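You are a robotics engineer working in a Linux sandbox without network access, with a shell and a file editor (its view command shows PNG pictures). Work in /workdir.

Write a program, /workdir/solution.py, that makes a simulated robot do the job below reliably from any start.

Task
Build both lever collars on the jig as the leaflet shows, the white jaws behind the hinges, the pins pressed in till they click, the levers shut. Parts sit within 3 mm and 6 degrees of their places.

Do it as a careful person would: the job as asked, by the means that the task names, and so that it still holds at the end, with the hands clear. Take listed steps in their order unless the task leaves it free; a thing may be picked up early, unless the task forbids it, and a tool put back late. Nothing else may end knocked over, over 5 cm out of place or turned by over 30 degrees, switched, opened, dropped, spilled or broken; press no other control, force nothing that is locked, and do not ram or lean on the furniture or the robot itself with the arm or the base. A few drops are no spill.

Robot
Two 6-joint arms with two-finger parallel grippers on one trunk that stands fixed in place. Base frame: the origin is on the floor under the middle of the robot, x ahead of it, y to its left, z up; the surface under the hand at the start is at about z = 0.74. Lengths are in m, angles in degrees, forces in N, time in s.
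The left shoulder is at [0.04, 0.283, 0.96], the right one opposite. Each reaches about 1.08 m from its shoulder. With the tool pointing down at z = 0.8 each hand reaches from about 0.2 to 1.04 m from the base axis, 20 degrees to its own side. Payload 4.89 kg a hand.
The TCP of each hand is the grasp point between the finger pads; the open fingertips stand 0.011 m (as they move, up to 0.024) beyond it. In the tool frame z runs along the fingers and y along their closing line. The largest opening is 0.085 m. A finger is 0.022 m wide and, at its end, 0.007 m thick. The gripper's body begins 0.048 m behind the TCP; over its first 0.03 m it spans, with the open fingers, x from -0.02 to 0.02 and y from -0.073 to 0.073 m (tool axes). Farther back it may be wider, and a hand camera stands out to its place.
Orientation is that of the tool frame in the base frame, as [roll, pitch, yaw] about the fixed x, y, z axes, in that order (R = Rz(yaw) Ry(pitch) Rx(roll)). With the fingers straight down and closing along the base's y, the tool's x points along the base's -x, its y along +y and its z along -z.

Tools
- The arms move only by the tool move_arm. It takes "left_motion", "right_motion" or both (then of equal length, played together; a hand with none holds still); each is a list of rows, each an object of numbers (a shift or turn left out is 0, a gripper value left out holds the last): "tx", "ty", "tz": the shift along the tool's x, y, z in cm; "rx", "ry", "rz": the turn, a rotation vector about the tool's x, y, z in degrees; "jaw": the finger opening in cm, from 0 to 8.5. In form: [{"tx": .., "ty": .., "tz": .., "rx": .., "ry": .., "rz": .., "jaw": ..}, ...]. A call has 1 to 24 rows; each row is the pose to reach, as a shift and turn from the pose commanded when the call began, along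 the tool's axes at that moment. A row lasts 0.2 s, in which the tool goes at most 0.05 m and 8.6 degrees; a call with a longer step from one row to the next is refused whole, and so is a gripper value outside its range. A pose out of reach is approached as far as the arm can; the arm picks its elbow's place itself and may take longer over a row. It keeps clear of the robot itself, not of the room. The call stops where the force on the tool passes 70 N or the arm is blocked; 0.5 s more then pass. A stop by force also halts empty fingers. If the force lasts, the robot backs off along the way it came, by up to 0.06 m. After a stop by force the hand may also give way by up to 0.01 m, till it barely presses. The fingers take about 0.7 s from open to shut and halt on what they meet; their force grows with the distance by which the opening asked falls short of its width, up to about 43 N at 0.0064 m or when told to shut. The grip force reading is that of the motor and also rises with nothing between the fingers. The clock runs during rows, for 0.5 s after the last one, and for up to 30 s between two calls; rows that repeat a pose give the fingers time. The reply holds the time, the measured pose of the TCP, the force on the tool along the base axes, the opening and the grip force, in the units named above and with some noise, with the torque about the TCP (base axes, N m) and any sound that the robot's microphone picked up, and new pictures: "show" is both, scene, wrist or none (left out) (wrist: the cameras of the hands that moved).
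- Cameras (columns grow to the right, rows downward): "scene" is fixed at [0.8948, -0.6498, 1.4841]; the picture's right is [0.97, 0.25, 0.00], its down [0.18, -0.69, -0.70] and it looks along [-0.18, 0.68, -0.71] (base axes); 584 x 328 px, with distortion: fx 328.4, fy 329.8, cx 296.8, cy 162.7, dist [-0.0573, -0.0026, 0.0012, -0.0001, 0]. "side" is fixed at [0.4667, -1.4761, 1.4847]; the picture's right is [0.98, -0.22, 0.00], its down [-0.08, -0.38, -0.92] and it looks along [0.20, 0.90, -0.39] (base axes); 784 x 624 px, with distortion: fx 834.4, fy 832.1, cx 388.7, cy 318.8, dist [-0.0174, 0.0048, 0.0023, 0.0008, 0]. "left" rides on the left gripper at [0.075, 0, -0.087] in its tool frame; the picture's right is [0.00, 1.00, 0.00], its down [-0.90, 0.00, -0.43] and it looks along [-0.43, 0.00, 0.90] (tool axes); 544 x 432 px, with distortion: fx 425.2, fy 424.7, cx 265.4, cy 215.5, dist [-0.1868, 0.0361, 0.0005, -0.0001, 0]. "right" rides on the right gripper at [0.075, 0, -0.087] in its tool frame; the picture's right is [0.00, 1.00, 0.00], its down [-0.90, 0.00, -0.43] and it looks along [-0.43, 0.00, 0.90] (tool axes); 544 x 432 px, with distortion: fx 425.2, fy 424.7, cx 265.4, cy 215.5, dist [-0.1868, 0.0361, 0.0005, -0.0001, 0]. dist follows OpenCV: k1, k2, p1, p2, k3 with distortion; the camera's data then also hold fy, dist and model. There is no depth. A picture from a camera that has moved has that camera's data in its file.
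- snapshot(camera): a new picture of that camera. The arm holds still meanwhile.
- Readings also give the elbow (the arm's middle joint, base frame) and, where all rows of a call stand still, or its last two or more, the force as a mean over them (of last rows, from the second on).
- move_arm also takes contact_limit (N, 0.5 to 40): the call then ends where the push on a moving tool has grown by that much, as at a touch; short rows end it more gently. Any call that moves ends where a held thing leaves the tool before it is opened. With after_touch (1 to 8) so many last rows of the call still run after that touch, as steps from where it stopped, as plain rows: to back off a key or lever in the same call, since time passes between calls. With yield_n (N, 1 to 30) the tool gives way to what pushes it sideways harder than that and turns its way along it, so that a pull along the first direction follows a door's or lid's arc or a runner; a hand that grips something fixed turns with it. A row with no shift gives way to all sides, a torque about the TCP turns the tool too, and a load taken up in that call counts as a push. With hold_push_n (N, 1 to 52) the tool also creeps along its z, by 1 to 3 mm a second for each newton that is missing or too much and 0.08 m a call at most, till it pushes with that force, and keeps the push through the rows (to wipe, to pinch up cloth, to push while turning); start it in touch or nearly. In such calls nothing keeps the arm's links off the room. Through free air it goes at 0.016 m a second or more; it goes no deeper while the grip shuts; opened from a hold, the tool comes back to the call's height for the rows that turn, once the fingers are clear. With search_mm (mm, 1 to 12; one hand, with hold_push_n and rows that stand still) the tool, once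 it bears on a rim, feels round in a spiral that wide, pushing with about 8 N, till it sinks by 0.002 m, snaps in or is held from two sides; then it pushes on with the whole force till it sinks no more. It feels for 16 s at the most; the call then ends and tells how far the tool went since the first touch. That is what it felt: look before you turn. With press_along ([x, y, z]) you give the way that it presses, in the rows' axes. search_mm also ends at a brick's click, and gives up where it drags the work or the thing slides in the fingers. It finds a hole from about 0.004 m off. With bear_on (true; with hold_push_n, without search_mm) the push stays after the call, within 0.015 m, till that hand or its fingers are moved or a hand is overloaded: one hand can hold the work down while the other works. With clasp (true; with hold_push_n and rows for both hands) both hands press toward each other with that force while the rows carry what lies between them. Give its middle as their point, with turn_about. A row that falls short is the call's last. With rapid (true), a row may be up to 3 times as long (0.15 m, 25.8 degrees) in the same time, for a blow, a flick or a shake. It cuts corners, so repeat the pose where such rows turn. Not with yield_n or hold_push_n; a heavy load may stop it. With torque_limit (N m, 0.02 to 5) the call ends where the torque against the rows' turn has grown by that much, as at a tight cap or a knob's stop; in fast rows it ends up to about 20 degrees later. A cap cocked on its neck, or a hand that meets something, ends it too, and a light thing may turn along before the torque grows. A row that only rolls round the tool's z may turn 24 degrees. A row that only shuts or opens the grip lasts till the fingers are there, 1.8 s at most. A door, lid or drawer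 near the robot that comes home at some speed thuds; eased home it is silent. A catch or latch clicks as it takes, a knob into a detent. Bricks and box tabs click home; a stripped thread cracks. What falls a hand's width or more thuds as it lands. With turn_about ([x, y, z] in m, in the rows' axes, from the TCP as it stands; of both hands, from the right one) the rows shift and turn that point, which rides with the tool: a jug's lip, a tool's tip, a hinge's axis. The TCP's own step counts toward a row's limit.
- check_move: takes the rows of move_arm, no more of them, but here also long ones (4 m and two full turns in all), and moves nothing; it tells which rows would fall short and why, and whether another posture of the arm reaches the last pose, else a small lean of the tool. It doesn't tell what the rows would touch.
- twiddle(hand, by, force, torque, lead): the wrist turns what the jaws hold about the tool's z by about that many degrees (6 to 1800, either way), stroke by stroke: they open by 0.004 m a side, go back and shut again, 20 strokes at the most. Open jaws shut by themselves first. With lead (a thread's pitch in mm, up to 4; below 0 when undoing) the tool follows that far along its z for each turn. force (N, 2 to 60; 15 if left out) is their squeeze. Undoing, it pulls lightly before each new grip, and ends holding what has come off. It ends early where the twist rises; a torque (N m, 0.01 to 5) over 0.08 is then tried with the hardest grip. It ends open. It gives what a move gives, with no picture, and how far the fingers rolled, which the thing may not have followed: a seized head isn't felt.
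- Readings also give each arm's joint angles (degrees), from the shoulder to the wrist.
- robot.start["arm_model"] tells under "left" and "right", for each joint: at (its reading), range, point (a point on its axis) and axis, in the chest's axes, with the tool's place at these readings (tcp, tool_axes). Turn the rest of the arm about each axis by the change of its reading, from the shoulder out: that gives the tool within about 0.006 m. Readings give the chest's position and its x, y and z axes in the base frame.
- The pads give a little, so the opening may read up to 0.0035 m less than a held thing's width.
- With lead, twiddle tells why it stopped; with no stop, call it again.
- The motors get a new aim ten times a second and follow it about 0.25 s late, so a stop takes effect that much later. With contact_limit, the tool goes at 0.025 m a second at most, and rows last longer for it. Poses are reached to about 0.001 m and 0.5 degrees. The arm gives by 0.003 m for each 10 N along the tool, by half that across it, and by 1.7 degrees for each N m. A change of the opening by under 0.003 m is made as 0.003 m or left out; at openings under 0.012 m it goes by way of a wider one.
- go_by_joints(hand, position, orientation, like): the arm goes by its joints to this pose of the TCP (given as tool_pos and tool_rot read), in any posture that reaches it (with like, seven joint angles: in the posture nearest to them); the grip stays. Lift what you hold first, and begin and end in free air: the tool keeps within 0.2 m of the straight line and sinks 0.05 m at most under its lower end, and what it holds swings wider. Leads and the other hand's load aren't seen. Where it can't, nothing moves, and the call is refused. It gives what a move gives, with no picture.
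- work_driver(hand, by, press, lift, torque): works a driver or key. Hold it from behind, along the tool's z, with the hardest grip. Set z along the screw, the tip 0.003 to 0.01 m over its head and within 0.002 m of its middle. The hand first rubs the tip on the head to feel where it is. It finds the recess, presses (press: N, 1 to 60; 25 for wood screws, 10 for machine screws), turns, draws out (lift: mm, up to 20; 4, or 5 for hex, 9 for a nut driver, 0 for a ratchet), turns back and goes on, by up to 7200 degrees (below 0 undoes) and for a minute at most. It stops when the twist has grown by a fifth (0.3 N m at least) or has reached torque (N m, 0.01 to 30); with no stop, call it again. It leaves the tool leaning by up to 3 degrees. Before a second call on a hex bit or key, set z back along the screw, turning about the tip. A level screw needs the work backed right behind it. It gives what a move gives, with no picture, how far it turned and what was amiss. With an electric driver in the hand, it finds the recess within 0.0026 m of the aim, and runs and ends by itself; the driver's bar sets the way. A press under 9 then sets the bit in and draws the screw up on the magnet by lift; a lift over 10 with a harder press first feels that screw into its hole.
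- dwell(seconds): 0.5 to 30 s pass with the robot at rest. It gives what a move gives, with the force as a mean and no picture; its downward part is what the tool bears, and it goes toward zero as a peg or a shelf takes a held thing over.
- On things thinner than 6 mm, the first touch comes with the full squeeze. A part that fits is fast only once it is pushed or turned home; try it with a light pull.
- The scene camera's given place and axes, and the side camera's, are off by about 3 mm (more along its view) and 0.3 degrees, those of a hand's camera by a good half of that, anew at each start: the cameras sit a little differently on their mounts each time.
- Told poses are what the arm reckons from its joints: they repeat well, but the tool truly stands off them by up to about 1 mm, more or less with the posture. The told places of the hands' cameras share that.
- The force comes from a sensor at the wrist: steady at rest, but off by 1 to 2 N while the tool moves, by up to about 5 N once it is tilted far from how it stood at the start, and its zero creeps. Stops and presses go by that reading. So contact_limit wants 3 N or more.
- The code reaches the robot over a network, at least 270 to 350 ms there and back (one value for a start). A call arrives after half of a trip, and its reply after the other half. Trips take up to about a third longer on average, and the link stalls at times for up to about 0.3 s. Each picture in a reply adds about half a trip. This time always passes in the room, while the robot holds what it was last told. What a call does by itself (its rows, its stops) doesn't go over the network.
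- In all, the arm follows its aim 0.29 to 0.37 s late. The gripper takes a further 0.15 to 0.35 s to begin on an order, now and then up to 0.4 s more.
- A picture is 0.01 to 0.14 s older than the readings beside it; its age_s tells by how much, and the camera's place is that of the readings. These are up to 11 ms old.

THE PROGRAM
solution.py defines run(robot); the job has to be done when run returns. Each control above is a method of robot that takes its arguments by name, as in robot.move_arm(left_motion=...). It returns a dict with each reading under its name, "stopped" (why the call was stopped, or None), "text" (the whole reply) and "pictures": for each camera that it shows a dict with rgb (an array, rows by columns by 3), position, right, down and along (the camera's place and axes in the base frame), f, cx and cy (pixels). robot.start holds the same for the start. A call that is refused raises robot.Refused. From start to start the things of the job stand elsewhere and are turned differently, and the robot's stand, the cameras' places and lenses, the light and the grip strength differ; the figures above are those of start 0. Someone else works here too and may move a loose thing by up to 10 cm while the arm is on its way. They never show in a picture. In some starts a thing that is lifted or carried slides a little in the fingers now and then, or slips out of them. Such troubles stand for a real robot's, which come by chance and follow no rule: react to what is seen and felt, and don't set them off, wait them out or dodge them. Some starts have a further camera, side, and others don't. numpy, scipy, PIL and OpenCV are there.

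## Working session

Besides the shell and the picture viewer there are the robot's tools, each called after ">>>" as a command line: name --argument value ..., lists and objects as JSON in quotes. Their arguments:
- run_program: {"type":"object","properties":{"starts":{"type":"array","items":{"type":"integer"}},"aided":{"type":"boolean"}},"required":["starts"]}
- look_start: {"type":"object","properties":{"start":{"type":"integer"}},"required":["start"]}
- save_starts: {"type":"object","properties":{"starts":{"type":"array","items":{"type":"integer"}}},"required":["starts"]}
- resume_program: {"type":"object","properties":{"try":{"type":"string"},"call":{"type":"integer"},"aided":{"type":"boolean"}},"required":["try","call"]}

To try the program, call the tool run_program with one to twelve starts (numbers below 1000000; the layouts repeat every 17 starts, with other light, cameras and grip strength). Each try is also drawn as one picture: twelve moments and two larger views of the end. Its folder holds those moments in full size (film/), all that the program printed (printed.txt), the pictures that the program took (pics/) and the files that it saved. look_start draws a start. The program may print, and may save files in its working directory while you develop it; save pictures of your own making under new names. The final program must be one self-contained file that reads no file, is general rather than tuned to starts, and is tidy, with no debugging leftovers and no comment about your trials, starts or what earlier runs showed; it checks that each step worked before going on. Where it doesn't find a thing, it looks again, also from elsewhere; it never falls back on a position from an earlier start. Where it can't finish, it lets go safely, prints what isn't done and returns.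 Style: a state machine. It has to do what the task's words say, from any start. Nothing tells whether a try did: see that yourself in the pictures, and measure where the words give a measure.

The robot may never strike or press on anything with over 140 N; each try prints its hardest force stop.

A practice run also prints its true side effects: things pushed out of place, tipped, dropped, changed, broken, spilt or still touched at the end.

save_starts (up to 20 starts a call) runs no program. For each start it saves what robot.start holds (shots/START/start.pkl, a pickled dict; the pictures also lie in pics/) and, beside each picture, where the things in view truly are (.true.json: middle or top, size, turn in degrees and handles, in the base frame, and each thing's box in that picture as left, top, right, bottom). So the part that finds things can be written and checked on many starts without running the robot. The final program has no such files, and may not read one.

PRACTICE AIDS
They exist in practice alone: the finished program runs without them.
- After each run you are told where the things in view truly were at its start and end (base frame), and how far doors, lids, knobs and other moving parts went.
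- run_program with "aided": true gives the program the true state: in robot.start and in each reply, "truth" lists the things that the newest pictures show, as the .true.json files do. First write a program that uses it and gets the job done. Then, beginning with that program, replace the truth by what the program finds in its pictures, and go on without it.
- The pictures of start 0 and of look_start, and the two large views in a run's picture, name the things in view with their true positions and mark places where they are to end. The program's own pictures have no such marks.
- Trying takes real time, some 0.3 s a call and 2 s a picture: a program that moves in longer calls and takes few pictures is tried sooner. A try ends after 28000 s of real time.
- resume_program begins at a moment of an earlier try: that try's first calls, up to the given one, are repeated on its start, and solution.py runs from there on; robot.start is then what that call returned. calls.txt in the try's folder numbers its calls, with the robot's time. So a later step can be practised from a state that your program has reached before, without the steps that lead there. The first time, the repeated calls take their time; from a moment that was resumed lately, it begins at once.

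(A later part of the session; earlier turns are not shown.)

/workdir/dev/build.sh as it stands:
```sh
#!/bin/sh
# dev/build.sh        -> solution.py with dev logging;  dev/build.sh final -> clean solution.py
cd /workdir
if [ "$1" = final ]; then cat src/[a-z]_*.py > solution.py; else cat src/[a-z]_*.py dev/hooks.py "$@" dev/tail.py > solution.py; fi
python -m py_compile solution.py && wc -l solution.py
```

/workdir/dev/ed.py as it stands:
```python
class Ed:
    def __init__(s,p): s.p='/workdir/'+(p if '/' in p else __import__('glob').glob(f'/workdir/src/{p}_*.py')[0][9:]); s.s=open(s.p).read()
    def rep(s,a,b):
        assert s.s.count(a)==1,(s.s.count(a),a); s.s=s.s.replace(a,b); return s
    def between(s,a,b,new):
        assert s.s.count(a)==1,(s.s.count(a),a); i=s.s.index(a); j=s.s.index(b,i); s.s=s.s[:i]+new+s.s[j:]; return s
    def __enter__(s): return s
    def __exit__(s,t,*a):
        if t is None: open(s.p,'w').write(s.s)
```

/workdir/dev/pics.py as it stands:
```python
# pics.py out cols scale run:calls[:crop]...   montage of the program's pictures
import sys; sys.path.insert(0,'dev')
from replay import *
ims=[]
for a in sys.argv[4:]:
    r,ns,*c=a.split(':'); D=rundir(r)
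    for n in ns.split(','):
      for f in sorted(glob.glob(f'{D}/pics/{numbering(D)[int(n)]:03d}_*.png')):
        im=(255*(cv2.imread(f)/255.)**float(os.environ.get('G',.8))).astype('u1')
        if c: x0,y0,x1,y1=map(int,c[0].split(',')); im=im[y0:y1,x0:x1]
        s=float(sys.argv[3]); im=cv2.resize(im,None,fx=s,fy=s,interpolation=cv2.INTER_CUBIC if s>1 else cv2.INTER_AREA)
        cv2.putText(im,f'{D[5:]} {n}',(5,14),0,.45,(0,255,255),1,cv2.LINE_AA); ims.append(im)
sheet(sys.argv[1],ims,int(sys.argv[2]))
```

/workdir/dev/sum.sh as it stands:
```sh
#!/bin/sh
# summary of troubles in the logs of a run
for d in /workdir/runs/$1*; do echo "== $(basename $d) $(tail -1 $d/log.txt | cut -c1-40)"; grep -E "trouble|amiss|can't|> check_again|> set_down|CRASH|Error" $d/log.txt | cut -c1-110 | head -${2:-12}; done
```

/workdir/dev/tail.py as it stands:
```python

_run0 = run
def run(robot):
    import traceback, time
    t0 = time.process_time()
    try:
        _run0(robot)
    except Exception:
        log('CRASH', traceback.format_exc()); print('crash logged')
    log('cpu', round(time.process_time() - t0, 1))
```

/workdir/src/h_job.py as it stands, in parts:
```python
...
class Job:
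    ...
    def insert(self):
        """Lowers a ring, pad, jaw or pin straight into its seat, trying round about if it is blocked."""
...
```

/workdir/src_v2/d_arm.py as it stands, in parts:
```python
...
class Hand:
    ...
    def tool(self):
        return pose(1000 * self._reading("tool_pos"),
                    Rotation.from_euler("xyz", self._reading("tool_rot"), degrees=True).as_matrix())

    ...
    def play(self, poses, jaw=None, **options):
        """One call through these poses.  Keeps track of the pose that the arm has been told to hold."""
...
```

```bash
cd /workdir && dev/sum.sh 018; awk '/TEST: belief/{p=1} /step: pad 2 in ring 2/{p=0} p' runs/018_start70/log.txt | grep -vE "pad\*" | cut -c1-150 | head -40; awk '/TEST: inspection 0/{p=1} p' runs/018_start70/log.txt | grep -E "TEST|##|feel|leg |> |measure (ring|shut)|ring\*" | awk '/ring\*/{n++; if(n%3!=1) next} {print}' | cut -c1-150
```

```text
== 018_start70 [523] cpu 177.3
[195] ## trouble: the ring is not where it was
[195] > set_down t468
[214] > check_again t512
[410] ## amiss: ring 1
[410] ## amiss: ring 2
[410] > check_again t966
[427] > check_again t1004
[458] ## amiss: ring 1
[458] ## amiss: ring 2
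[458] > check_again t1081
[478] > check_again t1121
[507] ## amiss: pin of ring 2
[185] TEST: belief about the jig is shifted
[185] > plan t447
[185]   leg right cost 0.9 grip 0 part [ 628.6 -340.3  752.7] y-0.1 t0.0 lean 0 roll -85 via None cpu 0.2
[185] > approach t447
[187]     sight pad b0.37 e0.43 c0.93 n49 d[ 1.9  0.5  0.  -0.6] T:[1.5 0.3 1.2] yaw -0.7 tilt 0/0
[187]     sight pad b0.30 e0.35 c0.92 n48 d[  1.9   1.2   0.  178.8] T:[1.5 0.9 1.2] yaw 178.8 tilt 0/0
[187] > pick t452
[191] > insert t460
[195]     sight jig b0.06 e0.06 c0.09 n150 d[ 1.3  1.6 -0.   0. ] T:[ 26.  -43.7   0.6] yaw 100.1 tilt 0/0
[195]     sight ring b0.00 e0.06 c0.18 n410 d[-1.6  0.8  0.1  3. ] T:[ 32.5 -44.5   1.4] yaw 13.3 tilt 0/0
[195] ## trouble: the ring is not where it was
[195] > recover t468
[195] > set_down t468
[200]     feel True err [-146.4 -157.8  -19.3    0.2   -0.1  -10.8] F[-0.6 -0.4  0.2]
[204]     sight pad b0.38 e0.44 c0.93 n49 d[ 0.2 -0.4 -0.4  0.8] T:[ 1.  -0.2  1.2] yaw 1.3 tilt 0/0
[204] > locate t485
[214]   search pad at [ 631.  -340.2  768.2] cpu 10.1 b0.59 [ 630.  -339.9  752.4] y-0.7 t0.0 T:[0.  0.1 0.9] yaw 0.3 tilt 0/0
[214] ## step: ring 2
[214] > check_again t512
[218]     sight jig b0.89 e0.89 c0.72 n531 d[ 0.  -0.1 -0.9 -0. ] T:[-0.4 -0.4 -0.3] yaw 90.1 tilt 0/0
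[218]     sight ring b0.78 e0.83 c0.97 n987 d[-0.2  0.4 -0.8  0.1] T:[ 0.  -0.3  0.5] yaw 0.4 tilt 0/0
[218]   measure ring 2: True err [ 0.1 -0.1  0.   0.   0.   0.3]
[218] ## step: pad 1 in ring 2
[218] > plan t533
[218]   leg right cost 1.1 grip 0 part [ 630.  -339.9  752.4] y-0.7 t0.0 lean 0 roll -85 via None cpu 0.2
[218] > approach t533
[220]     sight pad b0.41 e0.47 c0.93 n49 d[ 0.4 -0.3  0.  -1.1] T:[ 0.4 -0.2  1. ] yaw -0.8 tilt 0/0
[220]     sight pad b0.29 e0.34 c0.92 n68 d[  0.1   0.4   0.  175.9] T:[0.1 0.5 1. ] yaw 176.2 tilt 0/0
[220] > pick t539
[224] > insert t548
[228]     sight jig b0.93 e0.93 c0.56 n161 d[-0.3  0.2 -0.8 -0.1] T:[-0.7 -0.2 -0.1] yaw 90.0 tilt 0/0
[228]     sight ring b0.80 e0.82 c0.99 n396 d[ 0.2  0.3 -0.1  0.1] T:[-0.1  0.2  1.2] yaw 0.4 tilt 0/0
[230]     feel False err [-0.3 -0.2 16.6 -0.1  0.2 -0. ] F[-0.5 -0.5  0.7]
[231] > check t561
[233]     sight jig b0.88 e0.88 c0.58 n199 d[ 0.4  0.5 -0.8  0.1] T:[-0.3  0.3 -0.1] yaw 90.1 tilt 0/0
[233]     sight ring b0.75 e0.85 c0.94 n454 d[-0.1 -0.4 -0.1  0.1] T:[0.2 0.2 1.2] yaw 0.5 tilt 0/0
[233]   measure pad 1 in ring 2: True err [-0.  0.  0.  0.  0.  0.]
[233] > press t565
[237] > square t574
[397] TEST: inspection 0
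[397] > inspect t926
[404]   measure ring 1: True err [-0.   0.2  0.   0.   0.  -4. ]
[404]   measure shutting the lever of ring 1: True err [ 0.7  0.3  0.   0.   0.  -0.2]
[410]   measure ring 2: True err [0.2 0.2 0.  0.  0.  4.1]
[410]   measure shutting the lever of ring 2: True err [ 0.5  0.5  0.   0.   0.  -0.4]
[410] ## amiss: ring 1
[410] ## amiss: ring 2
[410] ## step: ring 1
[410] > check_again t966
[415]   measure ring 1: True err [ 0.1  0.8  0.   0.   0.  -4. ]
[415] > plan t981
[415]   leg right cost 1.0 grip 2 part [684.8  -5.7 767.4] y179.5 t0.0 lean 10 roll 20 via None cpu 0.3
[415] > approach t981
[417] > pick t986
[421] > align t994
[422]     sight ring* b0.60 e0.66 c0.95 n596 d[0.2 0.2 0.1 0. ] T:[ 0.3 -0.   1.3] yaw -0.4 tilt 0/0
[423]     feel False err [ 0.1 -0.1 -0.1  0.2 -0.1 -0.2] F[ 0.7 -0.3  0.8]
[425] > check t1001
[427]   measure ring 1: True err [ 0.1 -0.1  0.   0.   0.   0.1]
[427] ## step: ring 2
[427] > check_again t1004
[432]   measure ring 2: True err [0.2 0.1 0.  0.  0.  4. ]
[432] > plan t1015
[432]   leg right cost 0.8 grip 2 part [ 684.7 -120.4  767.4] y-179.4 t0.0 lean 0 roll 31 via None cpu 0.3
[432] > approach t1015
[435] > pick t1024
[439] > align t1033
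[440]     sight ring* b0.68 e0.76 c0.95 n587 d[-0.2 -0.2 -0.1 -0. ] T:[-0.8 -0.7  1.1] yaw -0.4 tilt 0/0
[441]     feel False err [ 0.1  0.1 -0.1  0.3  0.2  0.2] F[-0.2 -0.3  1.1]
[443] > check t1039
[445]   measure ring 2: True err [ 0.1 -0.   0.   0.   0.   0.2]
[445] TEST: inspection 1
[445] > inspect t1042
[452]   measure ring 1: True err [-0.2 -0.4  0.   0.   0.   3.5]
[452]   measure shutting the lever of ring 1: True err [ 1.1  1.1 -0.   0.   0.   3.1]
[458]   measure ring 2: True err [ 0.1  0.1  0.   0.   0.  -3.1]
[458]   measure shutting the lever of ring 2: True err [-0.   0.6  0.   0.   0.   1.2]
[458] ## amiss: ring 1
[458] ## amiss: ring 2
[458] ## step: ring 1
[458] > check_again t1081
[462]   measure ring 1: True err [-0.2  0.3  0.   0.   0.   3.5]
[462] > plan t1094
[462]   leg right cost 1.1 grip 2 part [684.8  -5.3 767.4] y-176.4 t0.0 lean 0 roll 25 via None cpu 0.2
[462] > approach t1094
[464] > pick t1098
[468] > align t1107
[469]     sight ring* b0.73 e0.78 c0.97 n576 d[ 0.6  0.5  0.  -0.1] T:[-0.5  0.6  1.2] yaw -0.4 tilt 0/0
[470]     feel False err [ 0.3  1.  -0.1  0.2  0.   0.1] F[-0.6 -3.5  0.8]
[472]     feel False err [-0.   0.8 -0.1  0.2  0.   0. ] F[-1.  -3.2  0.6]
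[474]     feel False err [-0.   0.8 -0.1  0.2  0.  -0. ] F[-0.6 -3.5  1.1]
[476] > check t1118
[478]   measure ring 1: True err [ 0.  -0.3  0.   0.   0.   0.4]
[478] ## step: ring 2
[478] > check_again t1121
[482]   measure ring 2: True err [-0.  -0.1  0.   0.   0.  -3.3]
[482] > plan t1132
[482]   leg right cost 1.1 grip 2 part [ 684.8 -120.1  767.4] y176.7 t0.0 lean 10 roll 25 via None cpu 0.3
[482] > approach t1132
[484] > pick t1139
[488] > align t1148
[489]     sight ring* b0.64 e0.72 c0.94 n576 d[ 0.1 -0.   0.  -0.1] T:[-0.4 -0.5  1.3] yaw -0.3 tilt 0/0
[490]     feel False err [ 0.3  0.   0.   0.2 -0.2  0. ] F[-0.7 -0.2  1.1]
[492] > check t1154
[494]   measure ring 2: True err [ 0.3 -0.   0.   0.   0.   0.1]
[494] TEST: inspection 2
[494] > inspect t1157
[501]   measure ring 1: True err [-0.4 -0.9  0.   0.   0.   0.3]
[501]   measure shutting the lever of ring 1: True err [ 0.   0.5  0.   0.   0.  -1.9]
[507]   measure ring 2: True err [ 0.2 -0.   0.   0.   0.   0.2]
[507]   measure shutting the lever of ring 2: True err [-0.  -0.7  0.   0.   0.  -1.3]
[507] ## amiss: pin of ring 2
[507] ## step: pin of ring 2
[507] > check_again t1197
[511] > press t1210
[514]     feel touched, short by [ 0.1 -0.   2.4] F[-0.5 -0.2  1.1]
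[521] TEST: inspection 3
[521] > inspect t1235
[521] > finish t1235
```

```bash
cd /workdir && grep -E "^\[(501|507|511)\].*(sight pin|measure pin)" runs/018_start70/log.txt | cut -c1-150; grep -E "^\[(51[4-9]|520)\]" runs/018_start70/trace.txt | cut -c1-150; grep -h "heard" runs/01[678]*/trace.txt | cut -c1-200 | awk '{print $3,$4,$5,$6,$7, $(NF-3), $(NF-2),$(NF-1),$NF}' | head -40; python dev/pics.py /tmp/a.png 3 1 018_start70:503,505,507 2>&1 | tail -1; grep -E "^\[(50[2-7])\]" runs/018_start70/trace.txt | cut -c1-150
```

```text
[501]     sight pin b0.27 e0.51 c0.72 n70 d[-0.   0.1  0.2 -0. ] T:[-0.5  0.   0.8] yaw 15.5 tilt 0/0
[501]     sight pin b0.20 e0.37 c0.73 n68 d[-0.  -0.   8.1  0. ] T:[-0.5 -0.2  8.8] yaw 15.5 tilt 0/0
[501]     sight pin b0.16 e0.35 c0.67 n70 d[-0.   0.1  9.7 -0. ] T:[-0.4  0.1 10.4] yaw 15.5 tilt 0/0
[501]     sight pin b0.02 e0.13 c0.39 n85 d[-0.1 -0.1 19.5  0. ] T:[-0.9 -0.  20.1] yaw 15.5 tilt 1/0
[501]     sight pin b0.02 e0.15 c0.39 n89 d[ 0.2  0.2 20.8  0. ] T:[-0.1  0.1 21.4] yaw 15.5 tilt 1/0
[501]     sight pin b0.01 e0.09 c0.36 n114 d[ 0.7  0.2 31.4 -0. ] T:[ 0.1 -0.  32.1] yaw 15.5 tilt 1/0
[501]   measure pin of ring 1: True err [ 0.   0.  -0.6 -0.2 -0.   0. ]
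[507]     sight pin b0.25 e0.53 c0.68 n72 d[0.1 0.1 0.3 0. ] T:[0.  0.1 0.7] yaw 15.2 tilt 0/0
[507]     sight pin b0.18 e0.35 c0.72 n66 d[ 0.  -0.1  8.5 -0. ] T:[-0.  -0.3  9. ] yaw 15.2 tilt 0/0
[507]     sight pin b0.10 e0.21 c0.70 n72 d[ 0.3 -0.2 11.8  0. ] T:[ 0.6 -0.3 12.2] yaw 15.2 tilt 1/0
[507]     sight pin b0.06 e0.09 c0.78 n77 d[-0.6  0.1 18.2  0. ] T:[-0.7  0.  18.6] yaw 15.2 tilt 1/0
[507]     sight pin b0.04 e0.06 c0.81 n85 d[ 0.5 -0.2 26.1 -0. ] T:[ 1.  -0.2 26.5] yaw 15.2 tilt 1/0
[507]     sight pin b0.06 e0.08 c0.90 n97 d[-0.3 -0.  31.7 -0. ] T:[-0.6 -0.1 32.2] yaw 15.2 tilt 1/0
[507]   measure pin of ring 2: False err [ 0.  -0.  -0.9  0.1  0.1  0. ]
[511]     sight pin b0.42 e0.71 c0.77 n33 d[ 0.1 -0.1 -0.1 -0. ] T:[ 0.4 -0.1  0.3] yaw 15.2 tilt 0/0
[511]     sight pin b0.27 e0.47 c0.76 n50 d[ 0.  -0.1  8.  -0. ] T:[ 0.  -0.3  8.4] yaw 15.2 tilt 1/0
[511]     sight pin b0.26 e0.50 c0.72 n50 d[ 0.1  0.1 10.   0. ] T:[ 0.2  0.1 10.4] yaw 15.2 tilt 0/0
[511]     sight pin b0.05 e0.19 c0.52 n54 d[ 0.3  0.1 17.2 -0. ] T:[ 0.7 -0.1 17.6] yaw 15.2 tilt 0/0
[511]     sight pin b0.02 e0.17 c0.38 n65 d[ 0.2 -0.2 25.4  0. ] T:[ 0.5 -0.4 25.8] yaw 15.2 tilt 0/0
[511]     sight pin b0.01 e0.11 c0.31 n75 d[ 0.2 -0.2 32.2  0. ] T:[ 0.6 -0.6 32.6] yaw 15.2 tilt 1/0
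[511]   measure pin of ring 2: True err [-0.1  0.  -1.1  0.2 -0.1  0. ]
[514] t1217.7 r14 p[ 638.4 -120.2  835. ] r[179.9, -0.1, -149.9] F[-0.5, -0.2, 1.1] w0.0 {'contact_limit': 4.0} STOP stopped in row 14 (right hand): t
[515] t1220.3 r8 p[ 638.4 -120.2  834.9] r[-180.0, 0.0, -149.9] F[-4.3, -1.6, 13.7] w0.0 {'hold_push_n': 15}  
[516] t1223.0 r8 p[ 638.5 -120.1  834.8] r[-180.0, 0.0, -149.9] F[-6.6, -2.8, 24.9] w0.0 {'hold_push_n': 25}  
[517] t1225.6 r8 p[ 638.7 -120.1  834.8] r[-180.0, 0.1, -149.9] F[-9.4, -3.8, 35.9] w0.0 {'hold_push_n': 35}  
[518] t1228.2 r8 p[ 638.8 -120.   834.8] r[-179.8, 0.3, -149.9] F[-10.0, -5.1, 46.0] w0.0 {'hold_push_n': 45}  
[519] t1230.8 r8 p[ 639.1 -120.1  834.6] r[-179.8, 0.3, -149.9] F[-11.6, -5.7, 52.5] w0.0 {'hold_push_n': 52}  
[520] t1233.5 r8 p[ 639.3 -120.   834.6] r[-179.8, 0.3, -149.9] F[-11.6, -5.7, 52.6] w0.0 {'hold_push_n': 52}  
r8 p[638.2 -3.6 834.5] r[179.9, {'hold_push_n': 25} ['heard: snap']
r8 p[ 638.2 -119.9 834.6] {'hold_push_n': 35} ['heard: snap']
r8 p[739.6 -6. 834.3] r[179.9, {'hold_push_n': 25} ['heard: snap']
r8 p[ 739.2 -120.3 834.6] {'hold_push_n': 25} ['heard: snap']
r8 p[788.2 45. 834.3] r[179.9, {'hold_push_n': 25} ['heard: snap']
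r8 p[787.9 -70. 834.3] r[179.7, {'hold_push_n': 25} ['heard: snap']
r8 p[687. 47.8 834.7] r[179.8, {'hold_push_n': 35} ['heard: snap']
r8 p[688.3 -69.7 834.7] r[179.9, {'hold_push_n': 25} ['heard: snap']
r8 p[738.6 44.4 834.9] r[179.7, {'hold_push_n': 25} ['heard: snap']
r8 p[738.3 -72.1 835.1] r[-179.8, {'hold_push_n': 25} ['heard: snap']
r8 p[689.4 -5.3 834. ] {'hold_push_n': 25} ['heard: snap']
r8 p[ 688.6 -120.3 834. {'hold_push_n': 25} ['heard: snap']
r8 p[689.1 -4.5 834.6] r[179.7, {'hold_push_n': 25} ['heard: snap']
r8 p[ 686.9 -118.5 834.8] {'hold_push_n': 25} ['heard: snap']
r8 p[688.2 45. 834.7] r[179.8, {'hold_push_n': 35} ['heard: snap']
r8 p[687.8 -69.2 834.9] r[179.9, {'hold_push_n': 25} ['heard: snap']
r8 p[738.7 -54.9 835.6] r[179.8, {'hold_push_n': 25} ['heard: snap']
r8 p[789.5 -53.1 832.8] r[179.7, {'hold_push_n': 35} ['heard: snap']
r8 p[ 788.7 -166.9 833.2] {'hold_push_n': 25} ['heard: snap']
r8 p[739. -5. 834.9] r[179.7, {'hold_push_n': 35} ['heard: snap']
r8 p[ 738.9 -121.6 834.8] {'hold_push_n': 35} ['heard: snap']
r8 p[638.8 44.6 834.7] r[-179.9, {'hold_push_n': 25} ['heard: snap']
r8 p[638.9 -69.3 834.7] r[180.0, {'hold_push_n': 25} ['heard: snap']
r8 p[738.3 -55.6 834.7] r[179.7, {'hold_push_n': 35} ['heard: snap']
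r8 p[ 739.6 -170.7 834.6] {'hold_push_n': 25} ['heard: snap']
r8 p[638.9 -4.5 834.9] r[179.6, {'hold_push_n': 25} ['heard: snap']
r8 p[ 638.7 -120.6 834.7] {'hold_push_n': 25} ['heard: snap']
[502] t1183.0 r5 p[ 672.8 -133.1  911.5] r[179.9, 0.2, -40.0] F[-0.3, -0.5, 0.6] w84.8   
[503] t1184.2 r1 p[ 673.  -133.   911.2] r[179.8, 0.2, -40.0] F[-0.4, 0.0, 0.6] w84.8 {'show': 'wrist'}  
[504] t1189.7 r21 p[ 635.8 -130.2  905.9] r[180.0, 15.1, 179.9] F[-0.7, -0.6, 0.8] w84.8   
[505] t1191.0 r1 p[ 636.  -130.4  905.9] r[-180.0, 15.1, -179.9] F[-0.6, -0.8, 0.8] w84.8 {'show': 'wrist'}  
[506] t1195.8 r17 p[676.1 -96.6 905.7] r[180.0, 15.1, 80.2] F[-0.9, -0.4, 1.3] w84.8   
[507] t1197.0 r1 p[676.3 -96.9 905.7] r[-180.0, 15.1, 80.0] F[-0.3, -0.5, 1.1] w84.8 {'show': 'wrist'}  
```

```bash
cd /workdir && python - <<'EOF'
import sys; sys.path.insert(0,'/workdir/dev')
from ed import Ed
with Ed('h') as e:
    e.rep("seen, at = best.belief > 0.25, best.at\n", "seen, at = best.belief > 0.17, best.at\n")
    e.rep("self.part, self.done, self.failures = None, False, 0", "self.part, self.done, self.clicked, self.failures = None, False, False, 0")
    e.rep("        home, clicked = tools[k], False\n", "        home = tools[k]\n")
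    e.between('''            if clicked or not touched or (not is_pin''', '''        proud = hand.tool''', '''            if not touched or (hand.tool[2, 3] < home[2, 3] + 1.8 and (step.clicked or not is_pin)):
                break
            step.clicked |= "heard" in hand.play([hand.aim] * 8, hold_push_n=force)["text"]
''')
    e.rep("        if proud > 2 and not clicked:", "        if proud > 2:")
    e.rep("                step.part, step.done = None, False\n", "                step.part, step.done, step.clicked = None, False, False\n")
EOF
sed -n '/def press/,/def square/p' src/h_job.py; dev/build.sh
```

```text
    def press(self):
        """Feels with the closed fingertips how far a pin, pad or jaw is in, and presses it home."""
        step, part, is_pin = self.step, self.step.part, self.step.kind is PIN
        top = step.seat @ shift(z=part.shape.corners[:, 2].max() + fingertip(0))
        tools = np.array([top @ turn(Z, yaw) @ DOWN for yaw in range(0, 360, 30 if is_pin else 180)])
        hand, k = easiest(self.hands, shift(z=3) @ tools, SHUT_GRIPPER, Relief(self.world, part))
        self.use(hand)
        home = tools[k]
        self.travel(shift(z=36 if is_pin else 24) @ home, 0)
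        hand.grip(0)
        touched = self.feel(shift(z=-4 if is_pin else 1.2) @ home, step=3)
        for force in PRESS_FORCES[part.kind]:
            if not touched or (hand.tool[2, 3] < home[2, 3] + 1.8 and (step.clicked or not is_pin)):
                break
            step.clicked |= "heard" in hand.play([hand.aim] * 8, hold_push_n=force)["text"]
        proud = hand.tool[2, 3] - home[2, 3]
        self.go(shift(z=25 if touched else 5) @ hand.aim, step=12)
        if is_pin and not touched:
            self.give_up_on(part)
        if proud > 2:
            raise Trouble(f"the {part.kind.name} doesn't go home")
        part.at, step.done = step.seat, is_pin
        return self.choose if is_pin else self.square

    def square(self):
2135 solution.py
```

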